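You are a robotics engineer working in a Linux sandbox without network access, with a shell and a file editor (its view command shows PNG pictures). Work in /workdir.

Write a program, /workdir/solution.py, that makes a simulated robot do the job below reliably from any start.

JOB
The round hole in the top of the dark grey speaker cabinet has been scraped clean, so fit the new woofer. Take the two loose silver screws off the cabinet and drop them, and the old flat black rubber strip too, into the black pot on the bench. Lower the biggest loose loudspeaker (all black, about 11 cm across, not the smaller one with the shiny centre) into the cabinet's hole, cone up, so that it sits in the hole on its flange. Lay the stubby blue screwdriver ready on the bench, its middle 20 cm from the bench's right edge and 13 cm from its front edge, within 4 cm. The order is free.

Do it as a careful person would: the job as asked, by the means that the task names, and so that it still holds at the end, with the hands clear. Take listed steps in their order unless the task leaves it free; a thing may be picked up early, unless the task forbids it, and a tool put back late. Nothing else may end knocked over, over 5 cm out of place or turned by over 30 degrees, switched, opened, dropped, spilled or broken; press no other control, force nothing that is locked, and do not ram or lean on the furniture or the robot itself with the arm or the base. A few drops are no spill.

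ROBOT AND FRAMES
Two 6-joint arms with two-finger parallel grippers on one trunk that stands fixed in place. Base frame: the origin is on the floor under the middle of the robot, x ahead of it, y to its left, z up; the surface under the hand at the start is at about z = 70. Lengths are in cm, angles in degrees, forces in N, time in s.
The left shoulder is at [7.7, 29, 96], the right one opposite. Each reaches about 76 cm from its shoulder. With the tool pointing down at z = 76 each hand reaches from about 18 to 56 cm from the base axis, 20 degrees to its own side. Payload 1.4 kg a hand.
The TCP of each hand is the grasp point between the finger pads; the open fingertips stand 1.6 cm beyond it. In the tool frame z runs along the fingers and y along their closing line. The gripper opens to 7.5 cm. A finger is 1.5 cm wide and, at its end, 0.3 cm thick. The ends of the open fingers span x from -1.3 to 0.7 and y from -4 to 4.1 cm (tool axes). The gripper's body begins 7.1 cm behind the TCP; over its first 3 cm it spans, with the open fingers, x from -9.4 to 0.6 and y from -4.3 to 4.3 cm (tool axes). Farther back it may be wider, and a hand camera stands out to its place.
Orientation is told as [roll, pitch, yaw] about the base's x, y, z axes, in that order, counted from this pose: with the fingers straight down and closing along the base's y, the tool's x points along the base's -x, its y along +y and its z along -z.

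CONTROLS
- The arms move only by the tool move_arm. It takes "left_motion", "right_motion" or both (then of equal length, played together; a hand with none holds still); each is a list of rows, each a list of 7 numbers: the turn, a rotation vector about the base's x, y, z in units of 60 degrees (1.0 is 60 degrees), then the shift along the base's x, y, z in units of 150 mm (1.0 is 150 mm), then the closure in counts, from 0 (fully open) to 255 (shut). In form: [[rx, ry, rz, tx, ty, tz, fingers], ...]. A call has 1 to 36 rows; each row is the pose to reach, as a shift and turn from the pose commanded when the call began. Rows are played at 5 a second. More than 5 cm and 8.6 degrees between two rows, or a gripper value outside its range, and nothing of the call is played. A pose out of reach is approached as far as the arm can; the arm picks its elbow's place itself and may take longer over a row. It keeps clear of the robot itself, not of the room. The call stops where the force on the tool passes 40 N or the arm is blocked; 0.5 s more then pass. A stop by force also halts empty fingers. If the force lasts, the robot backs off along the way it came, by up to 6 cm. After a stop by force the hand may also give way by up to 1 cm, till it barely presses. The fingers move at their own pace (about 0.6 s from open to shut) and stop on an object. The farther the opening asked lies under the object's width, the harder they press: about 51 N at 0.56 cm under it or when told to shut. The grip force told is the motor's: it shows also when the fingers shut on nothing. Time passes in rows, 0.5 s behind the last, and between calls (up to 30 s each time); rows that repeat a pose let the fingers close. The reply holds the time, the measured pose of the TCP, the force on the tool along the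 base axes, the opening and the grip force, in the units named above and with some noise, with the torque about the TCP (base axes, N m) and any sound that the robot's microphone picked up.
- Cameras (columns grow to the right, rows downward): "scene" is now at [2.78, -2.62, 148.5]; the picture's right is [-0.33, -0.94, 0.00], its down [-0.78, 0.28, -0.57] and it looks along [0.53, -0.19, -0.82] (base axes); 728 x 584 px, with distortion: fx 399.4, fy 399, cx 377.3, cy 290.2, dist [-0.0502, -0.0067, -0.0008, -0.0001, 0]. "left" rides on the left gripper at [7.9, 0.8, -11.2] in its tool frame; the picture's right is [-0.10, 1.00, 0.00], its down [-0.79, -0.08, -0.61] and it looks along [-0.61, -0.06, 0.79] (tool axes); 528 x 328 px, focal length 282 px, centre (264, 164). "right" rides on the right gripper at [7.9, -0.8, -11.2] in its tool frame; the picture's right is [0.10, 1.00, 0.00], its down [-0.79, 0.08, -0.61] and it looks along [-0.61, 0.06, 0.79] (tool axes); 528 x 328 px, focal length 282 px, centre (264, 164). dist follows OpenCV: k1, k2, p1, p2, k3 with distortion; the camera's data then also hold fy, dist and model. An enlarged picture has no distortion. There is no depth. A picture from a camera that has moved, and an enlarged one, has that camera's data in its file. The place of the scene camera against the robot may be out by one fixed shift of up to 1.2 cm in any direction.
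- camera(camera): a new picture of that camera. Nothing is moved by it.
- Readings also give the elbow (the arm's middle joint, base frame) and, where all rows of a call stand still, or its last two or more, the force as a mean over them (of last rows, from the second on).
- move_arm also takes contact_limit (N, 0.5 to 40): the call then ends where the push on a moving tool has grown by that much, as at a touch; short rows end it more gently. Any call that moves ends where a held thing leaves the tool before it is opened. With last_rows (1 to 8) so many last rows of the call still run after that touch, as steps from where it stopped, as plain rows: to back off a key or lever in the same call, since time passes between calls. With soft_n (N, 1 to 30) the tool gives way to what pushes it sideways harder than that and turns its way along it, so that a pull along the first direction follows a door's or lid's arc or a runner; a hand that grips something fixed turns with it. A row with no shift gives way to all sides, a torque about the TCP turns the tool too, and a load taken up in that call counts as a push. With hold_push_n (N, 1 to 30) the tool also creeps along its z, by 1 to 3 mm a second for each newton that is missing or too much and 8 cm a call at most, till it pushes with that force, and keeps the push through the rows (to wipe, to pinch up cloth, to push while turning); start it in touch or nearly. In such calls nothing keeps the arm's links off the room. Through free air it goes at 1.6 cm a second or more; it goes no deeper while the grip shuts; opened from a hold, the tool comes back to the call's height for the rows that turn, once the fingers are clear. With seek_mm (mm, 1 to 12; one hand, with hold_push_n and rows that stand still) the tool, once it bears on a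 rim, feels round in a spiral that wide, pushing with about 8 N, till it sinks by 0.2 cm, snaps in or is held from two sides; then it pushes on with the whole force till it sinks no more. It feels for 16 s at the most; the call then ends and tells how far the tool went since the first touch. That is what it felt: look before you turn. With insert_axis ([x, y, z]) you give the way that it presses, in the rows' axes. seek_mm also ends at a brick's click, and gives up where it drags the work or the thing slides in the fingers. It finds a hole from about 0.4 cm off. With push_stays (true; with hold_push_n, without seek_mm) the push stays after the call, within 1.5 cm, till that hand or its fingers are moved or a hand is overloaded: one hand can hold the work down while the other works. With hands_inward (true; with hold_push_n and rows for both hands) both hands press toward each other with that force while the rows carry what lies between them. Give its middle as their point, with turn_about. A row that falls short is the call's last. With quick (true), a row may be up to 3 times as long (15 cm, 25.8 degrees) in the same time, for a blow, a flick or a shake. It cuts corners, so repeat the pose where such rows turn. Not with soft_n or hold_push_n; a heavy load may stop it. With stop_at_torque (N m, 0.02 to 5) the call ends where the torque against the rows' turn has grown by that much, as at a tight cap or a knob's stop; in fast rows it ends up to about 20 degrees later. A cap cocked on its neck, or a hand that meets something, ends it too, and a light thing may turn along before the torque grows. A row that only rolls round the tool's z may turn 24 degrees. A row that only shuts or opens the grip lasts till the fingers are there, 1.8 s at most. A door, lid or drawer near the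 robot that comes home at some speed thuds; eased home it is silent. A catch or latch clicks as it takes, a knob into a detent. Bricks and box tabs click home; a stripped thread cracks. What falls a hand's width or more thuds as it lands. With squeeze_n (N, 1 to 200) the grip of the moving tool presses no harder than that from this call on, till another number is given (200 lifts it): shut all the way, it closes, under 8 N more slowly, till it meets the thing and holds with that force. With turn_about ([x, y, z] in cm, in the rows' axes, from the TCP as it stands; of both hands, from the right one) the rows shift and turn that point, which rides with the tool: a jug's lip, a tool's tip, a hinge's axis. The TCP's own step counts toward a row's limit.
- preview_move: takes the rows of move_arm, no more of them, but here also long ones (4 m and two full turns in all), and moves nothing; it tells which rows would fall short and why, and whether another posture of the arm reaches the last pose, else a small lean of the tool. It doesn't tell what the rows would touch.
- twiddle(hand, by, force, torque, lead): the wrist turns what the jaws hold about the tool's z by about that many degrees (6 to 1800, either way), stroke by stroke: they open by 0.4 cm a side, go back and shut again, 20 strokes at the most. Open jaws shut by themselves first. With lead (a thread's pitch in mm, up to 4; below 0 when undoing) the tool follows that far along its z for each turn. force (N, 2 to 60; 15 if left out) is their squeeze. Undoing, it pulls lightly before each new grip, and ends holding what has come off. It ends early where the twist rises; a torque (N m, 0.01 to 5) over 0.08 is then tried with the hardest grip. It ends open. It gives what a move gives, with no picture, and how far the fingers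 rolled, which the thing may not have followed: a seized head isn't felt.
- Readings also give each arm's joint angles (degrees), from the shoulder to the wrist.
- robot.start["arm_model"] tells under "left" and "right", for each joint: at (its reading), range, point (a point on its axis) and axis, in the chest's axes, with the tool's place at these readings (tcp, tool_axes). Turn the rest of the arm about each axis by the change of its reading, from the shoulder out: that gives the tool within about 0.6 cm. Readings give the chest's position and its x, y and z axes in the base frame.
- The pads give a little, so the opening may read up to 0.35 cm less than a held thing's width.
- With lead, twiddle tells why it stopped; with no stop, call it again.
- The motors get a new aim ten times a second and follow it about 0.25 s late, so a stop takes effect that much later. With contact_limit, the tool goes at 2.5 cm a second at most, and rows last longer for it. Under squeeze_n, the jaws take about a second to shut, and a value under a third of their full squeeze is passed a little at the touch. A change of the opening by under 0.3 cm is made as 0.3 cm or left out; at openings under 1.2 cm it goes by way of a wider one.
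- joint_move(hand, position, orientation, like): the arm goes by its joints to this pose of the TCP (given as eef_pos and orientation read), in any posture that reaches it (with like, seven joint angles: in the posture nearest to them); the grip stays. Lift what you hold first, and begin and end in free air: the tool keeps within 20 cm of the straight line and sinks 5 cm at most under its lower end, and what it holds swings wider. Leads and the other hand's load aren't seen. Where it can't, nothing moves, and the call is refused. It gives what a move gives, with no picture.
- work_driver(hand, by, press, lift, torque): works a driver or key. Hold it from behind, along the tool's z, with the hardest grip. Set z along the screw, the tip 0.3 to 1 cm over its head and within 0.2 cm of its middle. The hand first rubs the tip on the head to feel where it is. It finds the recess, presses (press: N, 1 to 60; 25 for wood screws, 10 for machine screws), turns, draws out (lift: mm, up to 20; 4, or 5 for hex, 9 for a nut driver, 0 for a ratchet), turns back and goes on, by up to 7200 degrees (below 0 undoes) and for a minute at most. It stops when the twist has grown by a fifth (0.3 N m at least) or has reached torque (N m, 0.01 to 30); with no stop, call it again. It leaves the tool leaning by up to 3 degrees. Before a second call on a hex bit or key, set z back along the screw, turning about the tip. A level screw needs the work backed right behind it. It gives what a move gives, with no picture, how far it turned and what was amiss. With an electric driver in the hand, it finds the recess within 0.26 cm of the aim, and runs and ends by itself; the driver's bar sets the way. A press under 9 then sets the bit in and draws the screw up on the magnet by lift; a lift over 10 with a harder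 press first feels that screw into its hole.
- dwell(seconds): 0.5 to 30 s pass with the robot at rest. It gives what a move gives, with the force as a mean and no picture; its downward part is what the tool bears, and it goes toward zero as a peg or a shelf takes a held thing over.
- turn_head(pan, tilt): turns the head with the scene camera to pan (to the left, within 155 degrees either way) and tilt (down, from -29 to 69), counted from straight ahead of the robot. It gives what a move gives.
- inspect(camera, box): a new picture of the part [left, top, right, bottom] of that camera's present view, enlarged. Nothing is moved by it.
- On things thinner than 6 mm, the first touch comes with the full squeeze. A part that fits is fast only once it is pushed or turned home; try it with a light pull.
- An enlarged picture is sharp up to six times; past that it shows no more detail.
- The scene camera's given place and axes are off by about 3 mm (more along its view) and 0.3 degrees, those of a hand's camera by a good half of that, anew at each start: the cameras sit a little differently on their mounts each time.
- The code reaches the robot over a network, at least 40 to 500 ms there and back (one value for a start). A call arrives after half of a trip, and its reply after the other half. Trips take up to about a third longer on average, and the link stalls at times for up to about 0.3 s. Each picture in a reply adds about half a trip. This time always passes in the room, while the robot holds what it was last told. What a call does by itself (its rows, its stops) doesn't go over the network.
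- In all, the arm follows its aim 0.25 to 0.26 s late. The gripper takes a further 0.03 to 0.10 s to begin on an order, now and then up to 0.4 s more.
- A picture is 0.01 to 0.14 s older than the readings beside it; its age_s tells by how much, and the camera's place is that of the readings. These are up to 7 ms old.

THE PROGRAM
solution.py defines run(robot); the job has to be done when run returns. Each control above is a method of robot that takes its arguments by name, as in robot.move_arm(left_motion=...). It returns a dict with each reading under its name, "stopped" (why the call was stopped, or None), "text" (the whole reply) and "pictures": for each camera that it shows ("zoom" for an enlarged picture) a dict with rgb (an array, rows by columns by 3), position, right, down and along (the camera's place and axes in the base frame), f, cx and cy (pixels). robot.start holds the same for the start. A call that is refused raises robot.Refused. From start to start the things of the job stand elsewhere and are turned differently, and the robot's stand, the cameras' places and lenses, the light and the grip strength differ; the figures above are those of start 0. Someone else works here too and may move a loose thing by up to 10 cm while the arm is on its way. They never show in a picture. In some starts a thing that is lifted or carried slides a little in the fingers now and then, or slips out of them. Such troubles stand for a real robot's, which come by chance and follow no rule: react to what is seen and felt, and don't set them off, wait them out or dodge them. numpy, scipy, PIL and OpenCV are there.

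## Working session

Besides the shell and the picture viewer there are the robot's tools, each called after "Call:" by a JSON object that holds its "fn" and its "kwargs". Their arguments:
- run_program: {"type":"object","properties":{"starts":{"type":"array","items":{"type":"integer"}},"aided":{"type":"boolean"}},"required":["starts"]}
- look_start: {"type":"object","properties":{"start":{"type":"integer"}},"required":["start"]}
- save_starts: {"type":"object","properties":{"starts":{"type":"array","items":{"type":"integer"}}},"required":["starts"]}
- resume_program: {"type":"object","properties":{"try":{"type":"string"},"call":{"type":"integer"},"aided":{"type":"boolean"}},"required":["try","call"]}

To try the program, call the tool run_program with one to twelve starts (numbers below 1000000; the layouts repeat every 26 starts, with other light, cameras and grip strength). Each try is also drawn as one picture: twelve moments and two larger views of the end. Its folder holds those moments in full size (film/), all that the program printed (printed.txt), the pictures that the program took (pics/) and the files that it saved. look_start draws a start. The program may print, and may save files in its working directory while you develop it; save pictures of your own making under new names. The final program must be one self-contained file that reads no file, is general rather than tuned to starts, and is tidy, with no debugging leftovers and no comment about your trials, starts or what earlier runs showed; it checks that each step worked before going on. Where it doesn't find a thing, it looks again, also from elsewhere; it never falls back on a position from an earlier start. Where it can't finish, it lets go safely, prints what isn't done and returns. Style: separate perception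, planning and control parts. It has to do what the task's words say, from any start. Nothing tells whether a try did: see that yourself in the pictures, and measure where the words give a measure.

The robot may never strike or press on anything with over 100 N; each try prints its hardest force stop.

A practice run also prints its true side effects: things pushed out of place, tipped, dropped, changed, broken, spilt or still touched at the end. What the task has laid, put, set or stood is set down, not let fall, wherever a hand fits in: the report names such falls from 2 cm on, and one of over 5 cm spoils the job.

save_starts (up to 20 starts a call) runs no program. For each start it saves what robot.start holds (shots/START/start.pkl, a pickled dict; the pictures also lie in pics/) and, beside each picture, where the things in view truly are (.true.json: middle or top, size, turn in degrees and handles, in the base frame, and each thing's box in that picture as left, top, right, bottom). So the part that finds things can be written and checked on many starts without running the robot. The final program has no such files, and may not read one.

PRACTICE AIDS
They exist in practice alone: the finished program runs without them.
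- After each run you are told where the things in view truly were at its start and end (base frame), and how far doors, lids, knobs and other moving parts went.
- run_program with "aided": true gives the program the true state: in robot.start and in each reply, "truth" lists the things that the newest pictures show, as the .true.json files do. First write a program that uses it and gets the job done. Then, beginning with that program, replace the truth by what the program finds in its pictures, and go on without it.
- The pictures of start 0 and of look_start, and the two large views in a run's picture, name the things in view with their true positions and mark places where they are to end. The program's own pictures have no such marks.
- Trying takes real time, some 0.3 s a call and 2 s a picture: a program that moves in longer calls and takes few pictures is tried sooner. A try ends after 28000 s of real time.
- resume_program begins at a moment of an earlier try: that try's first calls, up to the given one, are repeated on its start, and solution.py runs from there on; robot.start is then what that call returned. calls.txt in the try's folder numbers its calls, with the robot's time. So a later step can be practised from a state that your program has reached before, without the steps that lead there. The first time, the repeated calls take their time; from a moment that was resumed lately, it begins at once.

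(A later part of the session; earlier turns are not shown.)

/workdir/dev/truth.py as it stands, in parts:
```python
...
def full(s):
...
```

```bash
cd /workdir; cat src/2_perception.py
```

```text
# --------------------------------------------------------------------------
# Perception: from pictures to poses
# --------------------------------------------------------------------------

LIGHT, COOL, GREEN = range(3)   # channels: log brightness, log blue over red, log green over red


class View:
    """A picture with its camera. Whatever lies behind the given solids is masked out.

    The head camera sets the frame that things are kept in; in a hand camera's
    view they may seem tilted and shifted by the errors of the arm's readings.
    """

    def __init__(self, picture, solids, on_hand):
        self.tilt_doubt, self.height_doubt = (3.0, 1.0) if on_hand else (0.3, 0.01)
        self.origin = np.array(picture["position"], float)
        self.axes = np.array([picture[name] for name in ("right", "down", "along")], float)
        self.focal = np.array([picture["f"], picture.get("fy", picture["f"])])
        self.centre = np.array([picture["cx"], picture["cy"]])
        self.distortion = np.array(picture.get("dist", np.zeros(5)), float)
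        self.rgb = np.asarray(picture["rgb"], np.float32)
        self.size = np.array(self.rgb.shape[1::-1])
        self.hidden = np.zeros(self.rgb.shape[:2], np.uint8)
        for solid in solids:
            pixels = self.project(solid)
            pixels = pixels[np.isfinite(pixels[:, 0])]
            if len(pixels) > 2:
                cv2.fillConvexPoly(self.hidden, cv2.convexHull(pixels.astype(np.int32)), 1)

    def project(self, points):
        """Pixels of points; NaN for those behind the camera."""
        x, y, z = np.moveaxis((np.asarray(points, float) - self.origin) @ self.axes.T, -1, 0)
        z = np.where(z > 0.5, z, np.nan)
        x, y = x / z, y / z
        k1, k2, p1, p2, k3 = self.distortion
        r2 = np.minimum(x * x + y * y, 2.5)
        radial = 1 + r2 * (k1 + r2 * (k2 + r2 * k3))
        bent = (x * radial + 2 * p1 * x * y + p2 * (r2 + 2 * x * x),
                y * radial + 2 * p2 * x * y + p1 * (r2 + 2 * y * y))
        return np.stack(bent, -1) * self.focal + self.centre

    def rays(self, pixels):
        flat = (np.asarray(pixels, float) - self.centre) / self.focal
        flat = cv2.undistortPoints(flat.reshape(-1, 1, 2), np.eye(3), self.distortion).reshape(flat.shape)
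        return unit(flat @ self.axes[:2] + self.axes[2])

    def onto(self, point, z):
        """Where the line of sight to point is at height z."""
        return self.origin + (point - self.origin) * (z - self.origin[2]) / (point[2] - self.origin[2])

    def scale(self, point):
        """Pixels per cm at point."""
        return self.focal[0] / max((point - self.origin) @ self.axes[2], 1.0)

    def channels(self, blur):
        red, green, blue = np.moveaxis(cv2.GaussianBlur(self.rgb, (0, 0), max(blur, 0.5)) + 6, -1, 0)
        image = np.log(np.dstack([(red + green + blue) / 3, blue / red, green / red]))
        image[self.hidden > 0] = np.nan
        return image

    def plan(self, frame, reach, cell):
        """The channels on a square grid in the xy plane of frame, indexed [x, y], and the grid's points."""
        steps = cell * np.arange(-round(reach / cell), round(reach / cell) + 1)
        points = frame.apply(np.stack(np.meshgrid(steps, steps, [0.0], indexing="ij"), -1)[:, :, 0])
        return sample(self.channels(0.4 * cell * self.scale(frame.p)), self.project(points)), points


def sample(image, pixels):
    """Values of image at a two-dimensional array of pixels; NaN outside it."""
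    pixels = np.nan_to_num(pixels, nan=-9.0).clip(-9, 9999).astype(np.float32)
    return cv2.remap(image, pixels, None, cv2.INTER_LINEAR, borderValue=(np.nan,) * 3)


def woody(plan):
    """Which cells of a plan have the colour of the bench's wood."""
    warm = plan[..., COOL] < -0.2
    hue = plan[..., GREEN] - 0.3 * plan[..., COOL]
    usual = hue[warm & (abs(hue) < 0.12)]
    return warm & (abs(hue - (np.median(usual) if usual.size else 0)) < 0.06)


@dataclass(frozen=True)
class Pattern:
    """How a thing looks in a plane, at height z if the plane is level.

    A probe is (channel, contrast, spot, places beside it): the spot exceeds
    all those places by the contrast. The look repeats after a turn by period.
    """
    z: float
    period: float
    probes: list
    least_score: float = 0.6
    cell: float = 0.25


def ring_pattern(z, radius):
    return Pattern(z, 0, [(LIGHT, 0.3, radius * u, [(radius - 0.9) * u, (radius + 0.9) * u])
                          for u in circle(1, 28)[:, :2]]
                   + [(LIGHT, 0.7, radius * u, [0.6 * radius * u]) for u in circle(1, 20)[:, :2]], 0.5)


HOLE = ring_pattern(CABINET_Z, HOLE_RING)
POT = ring_pattern(POT_Z, POT_RING)
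WOOFER = Pattern(BENCH_Z + WOOFER_HEIGHT, 0,
                 [(COOL, 0.35, r * u, [6.5 * u]) for u in circle(1, 24)[:, :2] for r in (3.0, 5.0)], 0.5, 0.4)
STRIP = Pattern(BENCH_Z + 0.2, 180,
                [(COOL, 0.35, (x, 0), [(x, -1.2), (x, 1.2)]) for x in np.linspace(-3.2, 3.2, 9)]
                + [(COOL, 0.35, (3.3 * end, 0), [(4.6 * end, 0)]) for end in (-1, 1)])
DRIVER = Pattern(BENCH_Z + DRIVER_RADIUS + 0.3, 360,
                 [(COOL, 0.35, (x, y), [(-2.0, y)]) for x in (-4.1, 0.15) for y in (-0.7, 0, 0.7)]
                 + [(COOL, 0.8, (x, 0), [(x, -2.6), (x, 2.6), (end, 0.8), (end, -0.8)])
                    for x, end in ((-4.1, -5.6), (0.15, 1.8))]
                 + [(COOL, 0.3, (-2.0, y), [(-2.0, 2.4 * y)]) for y in (-1.1, 1.1)]
                 + [(COOL, 0.2, (x, 0), [(x, -0.9), (x, 0.9)]) for x in (1.8, 2.8, 3.8)])
SCREW = Pattern(0.3, 360,   # the head at the origin, the shank along x
                [(LIGHT, 0.5, (0, y), [(0, -0.58), (0, 0.58), (-0.6, 0)]) for y in (-0.18, 0, 0.18)]
                + [(LIGHT, 0.35, (x, 0), [(x, -0.4), (x, 0.4)]) for x in (0.55, 0.7, 0.85)], 0.55, 0.07)


def match(view, pattern, frame, reach, allowed=None, yaws=None):
    """Poses in the xy plane of frame, within reach, at which the pattern shows; best first.

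    allowed(plan, points) may rule out places.
    """
    cell = pattern.cell
    margin = 2 + round(max(length(np.array(probe[3])).max() for probe in pattern.probes) / cell)
    plan, points = view.plan(frame, reach + margin * cell, cell)
    layers, core = np.moveaxis(plan, -1, 0).copy(), np.s_[margin:-margin, margin:-margin]
    size = len(points) - 2 * margin
    if yaws is None:
        yaws = np.arange(0, pattern.period or 1, 7.5)
    scores = np.zeros((len(yaws), size, size), np.float32)

    def around(channel, offset):
        i, j = margin + np.rint(offset / cell).astype(int)
        return layers[channel, i:i + size, j:j + size]

    for score, yaw in zip(scores, yaws):
        spin = turn("z", yaw)[:2, :2]
        for channel, contrast, spot, beside in pattern.probes:
            excess = around(channel, spin @ spot) - np.max([around(channel, spin @ b) for b in beside], axis=0)
            score += np.where(np.isnan(excess), 0.3, np.tanh(1.5 * excess / contrast).clip(-0.3))
    scores /= len(pattern.probes)
    if allowed:
        scores *= allowed(plan, points)[core]

    points = points[core]
    while scores.max() > pattern.least_score:
        k, i, j = np.unravel_index(scores.argmax(), scores.shape)
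        close = length(points - points[i, j]) < 0.8 * margin * cell
        turns = wrap(yaws - yaws[k], pattern.period or 360)
        weight = (scores[:, close] - scores[k, i, j] + 0.08).clip(0) * (abs(turns) < 30)[:, None]
        weight /= weight.sum()
        yield Pose(weight.sum(0) @ points[close], frame.R @ turn("z", yaws[k] + weight.sum(1) @ turns))
        scores[:, close] = 0


def find_on_bench(view, pattern, near, reach, bench):
    """Level poses at which the pattern shows on the bench with bare wood about it; best first."""
    def allowed(plan, points):
        wood, seen = (ndimage.uniform_filter(cells.astype(float), round(16 / pattern.cell))
                      for cells in (woody(plan), np.isfinite(plan[..., LIGHT])))
        return bench.holds(points) & (wood > (0.25 if pattern is WOOFER else 0.4) * seen)

    return match(view, pattern, Pose.level(at_height(near, pattern.z)), reach, allowed)


@dataclass
class Bench:
    """The bench's axes (x toward its back, y to its left) and where on them its edges lie."""
    yaw: float
    edges: dict = field(default_factory=dict)

    def inward(self, edge):
        return heading(self.yaw + {"front": 0, "right": 90}[edge])

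    def holds(self, points):
        return np.all([points @ self.inward(edge) > at - 1 for edge, at in self.edges.items()], axis=0)

    def point(self, from_front, from_right):
        return (BENCH_Z * UP + (self.edges["front"] + from_front) * self.inward("front")
                + (self.edges["right"] + from_right) * self.inward("right"))


def bench_yaw(view, near):
    """The direction from the robot across the bench, square to the wood's grain."""
    plan, _ = view.plan(Pose.level(at_height(near, BENCH_Z)), 22, 0.2)
    bare = ndimage.binary_erosion(ndimage.median_filter(woody(plan), 5), iterations=5)
    slope_x, slope_y = np.gradient(plan[..., LIGHT])
    slopes = np.nan_to_num(slope_x + 1j * slope_y)[bare]
    return float(np.degrees(np.angle(np.sum(slopes ** 2 / (abs(slopes) + 0.01)))) / 2)


def find_edge(view, near, inward, reach, yaw_doubt):
    """A pose on the longest straight edge where the wood ends, x pointing onto the wood; or None."""
    best, best_support, cell = None, 7.0, 0.25
    for yaw in bearing(inward) + np.arange(-yaw_doubt, yaw_doubt + 0.1, 0.75):
        plan, points = view.plan(Pose.level(at_height(near, BENCH_Z), yaw), reach, cell)
        band = cv2.blur(np.nan_to_num(plan), (5, 3))
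        unseen = ndimage.maximum_filter(np.isnan(plan[..., LIGHT]), (15, 7))
        wood = np.roll(ndimage.uniform_filter(woody(plan).astype(float), (12, 5)), -8, 0) > 0.7
        drop = np.roll(band, -2, 0) - np.roll(band, 2, 0)
        lasting = np.roll(band, -5, 0) - np.roll(band, 5, 0)
        votes = np.tanh(np.minimum(drop[..., LIGHT], 2 * lasting[..., LIGHT]) / 0.25).clip(0)
        votes = (votes - 0.3) * (wood & ~unseen)
        row = 15 + votes[15:-15].sum(1).argmax()
        if votes[row].sum() * cell > best_support:
            best_support = votes[row].sum() * cell
            best = Pose.level(np.average(points[row], 0, votes[row].clip(0)), yaw)
    return best


def fit_pose(prior, errors, doubts, guess):
    """The pose that makes errors(pose) small, ignoring stray ones.

    doubts tells by how much its tilt, yaw and height may differ from prior's.
    """
    tilt, yaw, height = doubts
    result = least_squares(lambda step: np.r_[errors(prior.moved(step)), step / (tilt, tilt, yaw, 5, 5, height)],
                           prior.step_to(guess), loss="soft_l1", x_scale=[5, 5, 5, 1, 1, 1], max_nfev=40)
    return prior.moved(result.x)


def fit_ring(view, prior, radius, tilt_spread, height_spread):
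    """The pose of a pale ring that shows within about a centimetre of prior, or None."""
    scale, outward = view.scale(prior.p), circle(1, 60)
    flattening = max(abs(unit(view.origin - prior.p) @ prior.R[:, 2]), 0.15)
    light = view.channels(0.1 * scale * flattening)[..., LIGHT].copy()

    shifts = np.array(list(product(np.arange(-1.4, 1.41, 0.14), np.arange(-1.4, 1.41, 0.14 * flattening))))
    inner, middle, outer = (sample(light, view.project(prior.apply(r * outward)) + scale * shifts[:, None])
                            for r in (radius - 0.8, radius, radius + 0.8))
    support = np.nan_to_num(np.tanh((middle - np.maximum(inner, outer)) / 0.3)).clip(0).sum(1)
    pose = prior.shifted(shifts[support.argmax()] @ view.axes[:2])

    for window in (1.0, 0.6, 0.4):
        offsets = np.arange(-window - 0.5, window + 0.51, 0.05)
        pixels = view.project(pose.apply(outward[:, None] * (radius + offsets)[:, None]))
        across = sample(light, pixels)
        ridge = np.nan_to_num(across[:, 10:-10] - np.maximum(across[:, :-20], across[:, 20:]))
        seen = ridge.max(1) > 0.12
        if seen.sum() < 22:
            return None
        weight = (ridge - 0.5 * ridge.max(1, keepdims=True)).clip(0)[seen]
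        found = (np.nan_to_num(pixels[seen, 10:-10]) * weight[..., None]).sum(1) / weight.sum(1, keepdims=True)
        ring = view.project(pose.apply(radius * outward))
        normals = unit(np.roll(ring, 1, 0) - np.roll(ring, -1, 0))[seen, ::-1] * (1, -1)

        def errors(trial):
            misses = view.project(trial.apply(radius * outward[seen])) - found
            return np.nan_to_num((misses * normals).sum(1) / (0.07 * scale), nan=9.0)

        pose = fit_pose(prior, errors, (tilt_spread, 0.01, height_spread), pose)
    return pose if (abs(errors(pose)) < 1.3).sum() >= max(22, 0.7 * seen.sum()) else None


def find_ring(view, pattern, radius, near, reach):
    """The pose of a pale ring within reach of the pose near, turned like it; or None."""
    for rise in (0, -view.height_doubt, view.height_doubt):
        for rough in match(view, pattern, Pose.level(at_height(near.p, pattern.z + rise), near.yaw), reach):
            pose = fit_ring(view, rough, radius, view.tilt_doubt, view.height_doubt)
            if pose and pose.tilt < 12 and abs(pose.p[2] - pattern.z) < 3.5:
                return pose
    return None


def cabinet_yaw(view, hole):
    """The turn about the hole at which the cabinet's outline and dark feet fit best."""
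    image = view.channels(0.07 * view.scale(hole))
    outline = [((x, side * CABINET_HALF_WIDTH, 0.2), (0, side, 0))
               for x in np.linspace(-4, 8.5, 12) for side in (-1, 1)]
    outline += [((x, y, 0.2), (np.sign(x), 0, 0)) for x in CABINET_X for y in np.linspace(-4.5, 4.5, 12)]
    edge, outward = np.moveaxis(np.array(outline, float), 1, 0)
    feet = np.array([[(x, y, 0.3) for x, y in CABINET_FEET]])
    panel = np.nanmedian(sample(image, view.project(hole + circle(6.8, 40)[None]))[..., LIGHT])

    def score(yaw):
        pose = Pose.level(hole, yaw)
        inside, outside = sample(image, view.project(pose.apply([edge - 0.3 * outward, edge + 0.3 * outward])))
        darkness = panel - sample(image, view.project(pose.apply(feet)))[..., LIGHT]
        return (np.nan_to_num(np.tanh(length(inside - outside) / 0.4)).mean()
                + 0.5 * np.nan_to_num(np.tanh(darkness / 0.4)).mean())

    return max(np.arange(0, 360, 1.5), key=score)


def bright_spots(view, size):
    """Pixels and strengths of the small spots, size pixels across, that are paler than all round them."""
    light = view.channels(0.25 * size)[..., LIGHT]
    light = np.where(np.isnan(light), 9, light).astype(np.float32)
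    rim = np.zeros((2 * round(0.85 * size) + 1,) * 2, np.uint8)
    cv2.circle(rim, (len(rim) // 2,) * 2, len(rim) // 2, 1)
    around = cv2.filter2D(light, -1, rim / rim.sum())
    strength = light - 0.6 * around - 0.4 * cv2.dilate(light, rim)
    rows, columns = np.nonzero((strength == cv2.dilate(strength, np.ones_like(rim))) & (strength > 0.06))
    return np.c_[columns, rows].astype(float), strength[rows, columns]


def spot_centre(view, pixel, size):
    """The centre of brightness of a small pale spot."""
    half = int(np.ceil(0.75 * size))
    offsets = np.stack(np.meshgrid(*[np.arange(-half, half + 1)] * 2), -1)
    inside = length(offsets) <= 0.75 * size
    blue = view.rgb[..., 2].copy()
    for _ in range(2):
        patch = cv2.getRectSubPix(blue, (2 * half + 1,) * 2, tuple(map(float, pixel)))[inside]
        low, high = np.percentile(patch, 35), patch.max()
        weight = ((patch - low) / (high - low + 1) - 0.2).clip(1e-6, 0.25)
        pixel = pixel + weight @ offsets[inside] / weight.sum()
    return pixel


def fit_woofer(view, prior, tilt_spread, height_spread, yaw_reach=45, slack=0.9):
    """The woofer's pose near prior from the silver eyelets in its ears, or None."""
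    eyelets, scale = circle(EYELET_RADIUS, 4), view.scale(prior.p)
    spots, strengths = bright_spots(view, 0.5 * scale)
    if len(spots) < 3:
        return None
    guesses = {}
    for spin in np.arange(-yaw_reach, yaw_reach + 1, 3.0):
        turned = prior @ Pose.level((0, 0, 0), spin)
        expected = np.nan_to_num(view.project(turned.apply(eyelets)), nan=-999.0)
        gaps = spots[:, None] - expected
        for shift in gaps[length(gaps) < 2.5 * scale]:
            merit = np.tanh(strengths / 0.3)[:, None] * (1 - (length(gaps - shift) / (slack * scale)) ** 2)
            chosen = tuple(np.where(merit.max(0) > 0, merit.argmax(0), -1))
            total = merit.max(0).clip(0).sum()
            if chosen.count(-1) <= 1 and total > guesses.get(chosen, (0,))[0]:
                guesses[chosen] = total, turned
    best, best_merit = None, 1.2
    for chosen in sorted(guesses, key=lambda key: -guesses[key][0])[:6]:
        used = [(k, index) for k, index in enumerate(chosen) if index >= 0]
        points = eyelets[[k for k, _ in used]]
        found = np.array([spot_centre(view, spots[index], 0.5 * scale) for _, index in used])

        def errors(trial):
            return np.nan_to_num(view.project(trial.apply(points)) - found, nan=999.0).ravel() / (0.04 * scale)

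        pose = fit_pose(guesses[chosen][1], errors, (tilt_spread, 30, height_spread), guesses[chosen][1])
        step = guesses[chosen][1].step_to(pose)
        strain = np.sum(np.r_[errors(pose) / 3, step[:2] / tilt_spread, step[5] / height_spread] ** 2)
        merit = sum(np.tanh(strengths[index] / 0.3) for _, index in used) - 0.06 * strain
        if merit > best_merit:
            best, best_merit = pose, merit
    return best


def find_woofer(view, near, reach, bench):
    for rough in islice(find_on_bench(view, WOOFER, near, reach, bench), 3):
        pose = fit_woofer(view, rough, view.tilt_doubt, max(view.height_doubt, 0.5))
        if pose and pose.tilt < 12 and length(pose.p - rough.p) < 4:
            return pose
    return None


@dataclass(frozen=True, eq=False)
class Screw:
    """The middle of a screw's head, the height of what it rests on, and whether it stands on its tip."""
    head: np.ndarray
    ground: float
    upright: bool


def find_screws(view, surface, reach, allowed):
    """The screws on a surface. One that stands looks like one that lies with its tip toward the camera."""
    screws = []
    for pose in match(view, SCREW, surface.shifted(SCREW.z * UP), reach, allowed):
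        upright = abs(wrap(pose.yaw - bearing(view.origin - pose.p))) < 12
        head = view.onto(pose.p, surface.p[2] + SCREW_HEAD) if upright else pose.p
        screws.append(Screw(head, surface.p[2], upright))
    return screws


def screws_on_cabinet(view, cabinet):
    def on_panel(_, points):
        x, y, _ = np.moveaxis(cabinet.local(points), -1, 0)
        return ((CABINET_X[0] + 0.5 < x) & (x < CABINET_X[1] - 0.5) & (abs(y) < CABINET_HALF_WIDTH - 0.5)
                & (np.hypot(x, y) > HOLE_RING + 0.6))

    return find_screws(view, cabinet @ Pose.level((np.mean(CABINET_X), 0, 0)), 10.5, on_panel)


def sight_screw(view, head, reach):
    """Where an upright screw's head is, seen from the side, if it is as far away as head; or None."""
    sight = unit(at_height(view.origin - head, 0))
    facing = Pose(head, np.c_[-UP, np.cross(UP, sight), sight])
    pose = next(match(view, SCREW, facing, reach, yaws=np.array([-6.0, 0.0, 6.0])), None)
    return pose and pose.p
```

```bash
cd /workdir; cat dev/lib.py; cat dev/truth.py; cat dev/build.sh; cat dev/t_scene.py; cat dev/mont.py
```

```text
import numpy as np, cv2, pickle, json
from scipy.spatial.transform import Rotation as Rot
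R0=np.diag([-1.,1,-1])
def rv(v): return Rot.from_rotvec(v).as_matrix()
def rz(d): return rv([0,0,np.radians(d)])
def ry(d): return rv([0,np.radians(d),0])
def rx(d): return rv([np.radians(d),0,0])
def unit(v): v=np.asarray(v,float); return v/np.linalg.norm(v)
def rpy2R(o): return Rot.from_euler('xyz',o,degrees=True).as_matrix()@R0
def R2rpy(R): return Rot.from_matrix(R@R0.T).as_euler('xyz',degrees=True)
def tool(az,lean,roll=0):
    "fingers lean from straight down toward azimuth az; roll about the tool's z"
    return rz(az)@ry(-lean)@R0@rz(roll)
class Kin:
    def __init__(s,m,chest=(0,0,96.)):
        s.at=np.array(m['at']); s.rng=np.array(m['range']); s.pt=np.array(m['point'])+chest; s.ax=np.array(m['axis'])
        s.tcp=np.array(m['tcp'])+chest; s.R=np.array(m['tool_axes']).T
    def fk(s,q,full=False):
        R=np.eye(3); t=np.zeros(3); P=[];A=[]
        for i in range(7):
            P.append(R@s.pt[i]+t); A.append(R@s.ax[i])
            Q=rv(s.ax[i]*np.radians(q[i]-s.at[i])); t=t+R@(s.pt[i]-Q@s.pt[i]); R=R@Q
        if full: return R@s.tcp+t,R@s.R,np.array(P),np.array(A)
        return R@s.tcp+t,R@s.R
    def ik(s,p,R,q=None,n=60):
        q=np.array(s.at if q is None else q,float)
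        for _ in range(n):
            x,Q,P,A=s.fk(q,True)
            e=np.r_[p-x,20*Rot.from_matrix(R@Q.T).as_rotvec()]
            if np.linalg.norm(e)<1e-2: break
            J=np.vstack([np.cross(A,x-P).T,20*A.T])
            d=np.degrees(np.linalg.solve(J.T@J+.5*np.eye(7),J.T@e))
            q=np.clip(q+d*min(1,20/abs(d).max()),s.rng[:,0],s.rng[:,1])
        return q,np.linalg.norm(e)
def proj(p,X):
    d=np.asarray(X,float)-p['position']; z=d@p['along']
    x,y=(d@p['right'])/z,(d@p['down'])/z
    if 'dist' in p:
        k1,k2,p1,p2,k3=p['dist']; r=x*x+y*y; k=1+k1*r+k2*r*r+k3*r**3
        x,y=x*k+2*p1*x*y+p2*(r+2*x*x),y*k+p1*(r+2*y*y)+2*p2*x*y
    return np.stack([p['cx']+p['f']*x,p['cy']+p.get('fy',p['f'])*y],-1)
def ray(p,uv):
    uv=np.asarray(uv,float); K=np.array([[p['f'],0,p['cx']],[0,p.get('fy',p['f']),p['cy']],[0,0,1]])
    n=cv2.undistortPoints(uv.reshape(-1,1,2),K,np.array(p.get('dist',np.zeros(5)),float)).reshape(uv.shape)
    return n[...,:1]*p['right']+n[...,1:]*p['down']+p['along']
def onz(p,uv,z):
    d=ray(p,uv); return p['position']+d*((z-p['position'][2])/d[...,2:])
def load(f):
    p={k:(np.array(v) if isinstance(v,list) else v) for k,v in json.load(open(f[:-4]+'.json')).items()}
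    p['rgb']=cv2.imread(f)[...,::-1].copy(); return p
class Bot:
    def __init__(s,robot):
        s.r=robot; s.last=robot.start; s.T={}
        am=robot.start.get('arm_model') or pickle.load(open('/workdir/shots/0/start.pkl','rb'))['arm_model']
        s.kin={h:Kin(am[h]) for h in am}
        s.grip={h:(255 if s.last[h+'_grasp_force']>3 else max(0,255*(1-s.last[h+'_finger_gap']/7.5))) for h in am}
        s.note(robot.start)
    def note(s,r):
        if 'left_eef_pos' in r: s.last=r
        for t in r.get('truth',[]) or []: s.T[t['name']]=t
        return r
    def pose(s,h): return np.array(s.last[h+'_eef_pos']),rpy2R(s.last[h+'_orientation'])
    def show(s,h,tag=''):
        r=s.last; print(tag,h,'t',r['time_s'],r[h+'_eef_pos'],r[h+'_orientation'],'F',r[h+'_ft_force'],'T',r[h+'_torque'],'gap',r[h+'_finger_gap'],r[h+'_grasp_force'],'q',r[h+'_joint angles'],r['stopped'] or '')
    def rows(s,h,poses,step=4.,turn=7.5):
        p0,Q0=s.pose(h); a,A=p0,Q0; out=[]
        for b,B in poses:
            b=np.array(b,float); w=Rot.from_matrix(B@A.T).as_rotvec()
            n=int(max(1,np.ceil(np.linalg.norm(b-a)/step),np.ceil(np.degrees(np.linalg.norm(w))/turn)))
            for k in range(1,n+1):
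                out.append([*(np.degrees(Rot.from_matrix(rv(w*k/n)@A@Q0.T).as_rotvec())/60),*((a+(b-a)*k/n-p0)/15),s.grip[h]])
            a,A=b,B
        return [[float(x) for x in r] for r in out]
    def go(s,h,p=None,R=None,gap=None,step=4.,turn=7.5,hold=0,tag='go',**kw):
        if gap is not None: s.grip[h]=float(np.clip(255*(1-gap/7.5),0,255))
        p=s.pose(h)[0] if p is None else p; R=s.pose(h)[1] if R is None else R
        while True:
            rows=s.rows(h,[(p,R)],step,turn); rows+=rows[-1:]*hold
            r=s.note(s.r.move_arm(**{h+'_motion':rows[:36]},**kw))
            if len(rows)<=36 or r['stopped']: break
        if tag: s.show(h,tag+str(np.round(p,2)))
        return r
    def cam(s,c):
        r=s.note(s.r.camera(camera=c)); return r['pictures'][c]
    def zoom(s,c,pic,X,w):
        u,v=proj(pic,X); H,W=pic['rgb'].shape[:2]; hh=w*H/W
        u=np.clip(u,w,W-w); v=np.clip(v,hh,H-hh)
        return s.note(s.r.inspect(camera=c,box=[int(u-w),int(v-hh),int(u+w),int(v+hh)]))['pictures']['zoom']
LIM=np.array([[-148,173],[-88,118],[2,175],[-88,88],[2,178],[-118,118.]])
def aik(h,p,R):
    "joint angles (six) and the least margin to a limit in degrees"
    s=1 if h=='left' else -1
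    W=np.asarray(p,float)-16.63*R[:,2]-4.4*R[:,0]-[6,30*s,96]
    az=np.arctan2(W[1],W[0]); e=np.array([np.cos(az),np.sin(az),0]); n=np.array([-e[1],e[0],0])
    z=R[:,2]; psi=np.arcsin(np.clip(z@n,-1,1)); phi=np.arctan2(-z[2],z@e)
    up=np.sin(phi)*e+[0,0,np.cos(phi)]
    roll=np.arctan2(np.cross(-up,R[:,0])@z,-up@R[:,0])
    a,b=W@e-2-7.4*np.cos(phi),W[2]+7.4*np.sin(phi); D=np.hypot(a,b); L1,L2=26.4,np.hypot(24.5,6)
    c=(D*D-L1*L1-L2*L2)/(2*L1*L2); over=max(0,D-51.55)
    bend=np.arccos(np.clip(c,-1,1))
    q2=np.arctan2(a,b)-np.arctan2(L2*np.sin(bend),L1+L2*np.cos(bend))
    q4=bend+np.arctan2(6,24.5)
    q=np.degrees([-s*az,q2,q4,phi-q2-q4+np.pi/2,np.pi/2+s*psi,-s*roll])
    m=min((q-LIM[:,0]).min(),(LIM[:,1]-q).min(),np.degrees(bend))
    return q,(m if over==0 else -over*10)
import json,glob,pickle
def truth(s):
    T={}
    for f in glob.glob(f'/workdir/shots/{s}/pics/*.true.json'):
        for t in json.load(open(f))['things']:
            T.setdefault(t['name'],t)
    return T
if __name__=='__main__':
    names={}
    for s in range(26):
        for n,t in truth(s).items(): names.setdefault(n,[]).append((s,t))
    for n,l in names.items():
        print('==',n,len(l))
        for s,t in l:
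            print('  ',s,t.get('centre',t.get('top')),t.get('size'),t.get('yaw'),t.get('tilt'),t.get('foot_top_z'),t.get('handles',''))
import numpy as np
def full(s):
    "true places of layout s%26"
    T=truth(s%26); yaw=-45. if s%26==2 else 0.
    c,n=np.cos(np.radians(yaw)),np.sin(np.radians(yaw)); R=np.array([[c,-n,0],[n,c,0],[0,0,1]])
    if 'repair bench top' in T: o=np.array(T['repair bench top']['top'])-R@[56.5,34.8,70]
    elif 'iron socket switch' in T: o=np.array(T['iron socket switch']['centre'])-R@[22.2,-10,61.1]
    else: o=np.array(T['round woofer hole']['top'])-R@[63.8,-8.7,82.3]
    f=lambda p:R@p+o
    g=lambda n:(np.array(T[n]['centre']),T[n]['yaw']) if n in T else None
    return dict(yaw=yaw,hole=f([63.8,-8.7,86.9]),cab=f([65.7,-7.3,86.9]),screws=[f([61.2,-1.8,87.6]),f([65.7,.2,87.6])],corner=f([21,-27.2,70]),goal=f([34,-7.2,70]),
      woofer=g('new four-inch woofer'),strip=g('black rubber strip'),driver=g('stubby screwdriver'),pot=g('low black pot'),f=f)
def which(start):
    best=None
    for s in range(26):
        S=pickle.load(open(f'/workdir/shots/{s}/start.pkl','rb'))
        d=sum(np.abs(np.array(S[k])-start[k]).sum() for k in ('left_eef_pos','right_eef_pos'))
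        if 'truth' in start: d=np.abs(np.array([t for t in start['truth'] if 'strip' in t['name']][0]['centre'])-full(s)['strip'][0]).sum()
        if best is None or d<best[0]: best=(d,s)
    return best[1]
#!/bin/bash
# build.sh [hook.py] : joins the parts; with a hook, appends it for development
cd /workdir; python3 - "$@" <<'P'
import glob,sys
s='\n\n'.join(open(f).read() for f in sorted(glob.glob('src/[0-9]*.py')))
open('dev/main.py','w').write(s)
open('solution.py','w').write(s+''.join('\n\n'+open(f).read() for f in sys.argv[1:]))
P
import sys,glob,re,time; sys.path.insert(0,'/workdir/dev')
from main import *; from lib import load; from truth import full
np.set_printoptions(precision=1,suppress=True,linewidth=170)
for d in sorted(glob.glob('/workdir/runs/008_*')):
    s=int(re.findall(r'start(\d+)',d)[0]); F=full(s)
    v=View(load(sorted(glob.glob(d+'/pics/*scene.png'))[-1]),[PLATE_TOP],False); out=f'{s}'; t=time.time()
    pot=find_ring(v,POT,POT_RING,Pose.level((45,0,0)),55); hole=find_ring(v,HOLE,HOLE_RING,Pose.level((45,0,0)),55)
    b=Bench(bench_yaw(v,pot.p)); out+=f' hole {hole is not None} yaw {b.yaw-F["yaw"]:.1f}'
    for e in ('right','front'):
        r=find_edge(v,pot.p-15*b.inward('front')-(25*b.inward(e) if e=='right' else 0),b.inward(e),38,3)
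        out+=f' {e} '+(f'{(r.p-F["corner"])@b.inward(e):.1f} {wrap(r.yaw-F["yaw"],90):.1f}' if r else 'none')
        if r: b.edges[e]=r.p@b.inward(e)
    for n,pat,tr in (('woof',WOOFER,F['woofer']),('strip',STRIP,F['strip']),('drv',DRIVER,F['driver'])):
        r=list(find_on_bench(v,pat,pot.p-10*b.inward('front')-12*b.inward('right'),45,b))
        out+=f' | {n} {len(r)}'+(f' {r[0].p[:2]-tr[0][:2]}' if r else '')+(f' {wrap(r[0].yaw-tr[1],pat.period):.0f}' if r and pat.period else '')
    z=sorted(glob.glob(d+'/pics/*zoom.png'))
    if z:
        w=View(load(z[0]),[],False); h=find_ring(w,HOLE,HOLE_RING,hole,3); c=Pose.level(h.p,cabinet_yaw(w,h.p))
        out+=f'\n    cab {c.yaw:.1f} {[(c.local(x.head),x.upright) for x in screws_on_cabinet(w,c)]}'
        r=find_woofer(View(load(z[2]),[PLATE_TOP],False),F['woofer'][0],4,b); out+=f' woofer {r and (r.p-F["woofer"][0],round(wrap(r.yaw-45-F["woofer"][1],90),1))}'
    print(out,round(time.time()-t,1))
import sys,cv2,numpy as np
# mont.py out cols width gamma files...
out,cols,w,g=sys.argv[1],int(sys.argv[2]),int(sys.argv[3]),float(sys.argv[4])
ims=[]
for f in sys.argv[5:]:
    i=cv2.imread(f); i=cv2.resize(i,(w,int(i.shape[0]*w/i.shape[1])),interpolation=cv2.INTER_AREA if w<i.shape[1] else cv2.INTER_CUBIC)
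    i=(255*(i/255.)**g).astype(np.uint8)
    cv2.putText(i,f.replace('runs/','').replace('pics/','')[-34:],(4,14),0,.45,(0,255,255),1); ims.append(i)
while len(ims)%cols: ims.append(np.zeros((2,w,3),np.uint8))
rows=[]
for k in range(0,len(ims),cols):
    r=ims[k:k+cols]; h=max(i.shape[0] for i in r)
    rows.append(np.hstack([np.pad(i,((0,h-i.shape[0]),(0,0),(0,0))) for i in r]))
cv2.imwrite(out,np.vstack(rows))
```

View /workdir/start0/pics/000_scene.png

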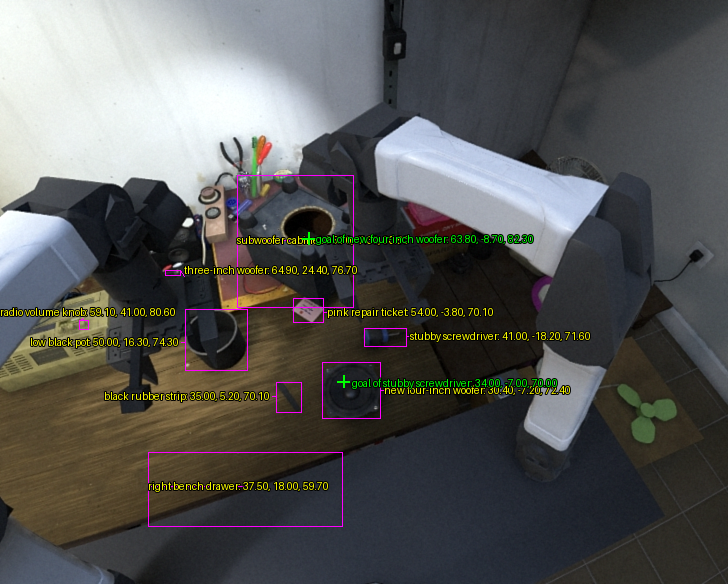

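```bash
cd /workdir; ls runs/010_start36/pics runs/008_start26/pics runs/007_start12/pics runs/006_start12/pics| grep -v json; python3 dev/mont.py pics/m.png 3 520 0.8 runs/010_start36/pics/*.png; python3 - <<'P'
import sys; sys.path.insert(0,'dev')
from truth import *
np.set_printoptions(precision=1,suppress=True,linewidth=170)
for s in range(26):
    F=full(s); print(s,'corner',F['corner'][:2],'hole',F['hole'][:2],'W',F['woofer'][0][:2],round(F['woofer'][1]),'S',F['strip'][0][:2],round(F['strip'][1]),'D',F['driver'][0][:2],round(F['driver'][1]),'P',F['pot'][0][:2])
P
```

```text
runs/006_start12/pics:
000_left.png
000_right.png
000_scene.png
007_left.png
008_zoom.png
015_left.png
016_zoom.png
017_right.png
019_left.png
020_zoom.png
021_right.png
023_left.png
024_zoom.png
025_right.png
028_left.png
029_zoom.png
030_right.png
033_right.png

runs/007_start12/pics:
035_right.png
037_right.png
042_right.png
045_right.png
046_left.png
048_right.png
049_left.png
051_right.png
052_left.png
055_right.png
056_left.png
058_right.png
059_left.png
060_zoom.png
062_right.png
063_zoom.png
066_right.png
067_zoom.png

runs/008_start26/pics:
000_left.png
000_right.png
000_scene.png
004_scene.png
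006_scene.png
008_scene.png
009_zoom.png
010_zoom.png
011_zoom.png
012_zoom.png
013_zoom.png
014_zoom.png

runs/010_start36/pics:
000_left.png
000_right.png
000_scene.png
004_scene.png
006_scene.png
008_scene.png
009_zoom.png
010_zoom.png
011_zoom.png
012_zoom.png
013_zoom.png
014_zoom.png
021_left.png
022_zoom.png
028_left.png
029_zoom.png
035_left.png
036_zoom.png
041_left.png
042_zoom.png
043_zoom.png
0 corner [ 21.  -27.2] hole [63.8 -8.7] W [30.4 -7.2] 78 S [35.   5.2] -161 D [ 41.  -18.2] -98 P [50.  16.3]
1 corner [ 16.  -27.2] hole [58.8 -8.7] W [22.8 -3. ] 20 S [33.1 24.3] -108 D [ 35.6 -20.9] -45 P [42.9 26.1]
2 corner [ -0.8 -30.5] hole [ 42.5 -47.7] W [ 27.7 -22.8] 159 S [31.9 -1.7] 88 D [ 19.1 -38.5] -93 P [ 52.3 -16. ]
3 corner [ 21.  -22.2] hole [63.8 -3.7] W [28.2 -9.6] -65 S [35.5 23.3] -100 D [ 40.9 -13.9] 98 P [47.4 21.1]
4 corner [ 26.  -22.2] hole [68.8 -3.7] W [41.4 -0.1] 154 S [28.3 14.1] 75 D [ 45.9 -14.3] -91 P [47.5 15.9]
5 corner [ 26.  -22.2] hole [68.8 -3.7] W [31.9 -3.1] -124 S [37.6 14.6] 142 D [ 47.2 -13.4] -63 P [52.9 28. ]
6 corner [ 26.  -17.2] hole [68.8  1.3] W [38.5  9.6] 93 S [28.2 12.8] -51 D [48.9 -8.8] -50 P [47.7 26.8]
7 corner [ 16.  -27.2] hole [58.8 -8.7] W [28.  -6.1] -91 S [22.7 11.7] -10 D [ 38.5 -18.1] -27 P [37.7 17.5]
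8 corner [ 26.  -22.2] hole [68.8 -3.7] W [33.1 -2.9] -45 S [30.6 18.1] 1 D [ 49.2 -13. ] 25 P [46.7 29.3]
9 corner [ 21.  -27.2] hole [63.8 -8.7] W [37.1 -3.2] -176 S [37.2 11.3] -154 D [ 39.7 -17.4] 99 P [46.6 21.3]
10 corner [ 26.  -27.2] hole [68.8 -8.7] W [43.6 -3.3] 57 S [41.8 10.2] -11 D [ 47.8 -19.7] 109 P [50.4 23.3]
11 corner [ 26.  -22.2] hole [68.8 -3.7] W [ 34.  -12.2] 89 S [38.3 21.2] -88 D [ 47.2 -12.6] 28 P [47.2 23.3]
12 corner [ 26.  -27.2] hole [68.8 -8.7] W [45.3  0. ] 92 S [33.9 19.9] 128 D [ 46.7 -21.1] -169 P [51.  19.1]
13 corner [ 26.  -27.2] hole [68.8 -8.7] W [ 32.2 -17.1] -124 S [38.   2.1] 58 D [ 46.5 -17.8] -143 P [43.7 13. ]
14 corner [ 21.  -27.2] hole [63.8 -8.7] W [ 26.8 -14.6] -9 S [35.2  8.6] 80 D [ 43.2 -20.1] -72 P [46.7 23.4]
15 corner [ 26.  -22.2] hole [68.8 -3.7] W [45.  -0.3] 18 S [39.9 12.9] 117 D [ 45.9 -13.9] -87 P [54.  23.1]
16 corner [ 16.  -27.2] hole [58.8 -8.7] W [35.  -7.1] -165 S [31.3 19.2] -64 D [ 36.3 -18.2] -178 P [44.4 13.8]
17 corner [ 26.  -22.2] hole [68.8 -3.7] W [32.4  8.4] -173 S [38.3 22.8] -24 D [ 46.  -12.2] 76 P [45.9 11.5]
18 corner [ 26.  -22.2] hole [68.8 -3.7] W [46.7  2.2] 74 S [39.  20.6] -139 D [ 44.5 -13.7] 107 P [54.8 24.8]
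19 corner [ 26.  -22.2] hole [68.8 -3.7] W [34.9  3.4] 104 S [37.5 22. ] 170 D [ 44.1 -11.8] 157 P [50.6 25.3]
20 corner [ 21.  -22.2] hole [63.8 -3.7] W [43.1 -0.6] -94 S [33.3  3. ] -105 D [ 44.4 -13.1] 21 P [48.9 20.5]
21 corner [ 21.  -22.2] hole [63.8 -3.7] W [41.1  0.4] -103 S [34.7 22.8] 72 D [ 39.8 -14.8] -99 P [48.7 29.8]Traceback (most recent call last):
  File "<stdin>", line 5, in <module>
TypeError: 'NoneType' object is not subscriptable
```

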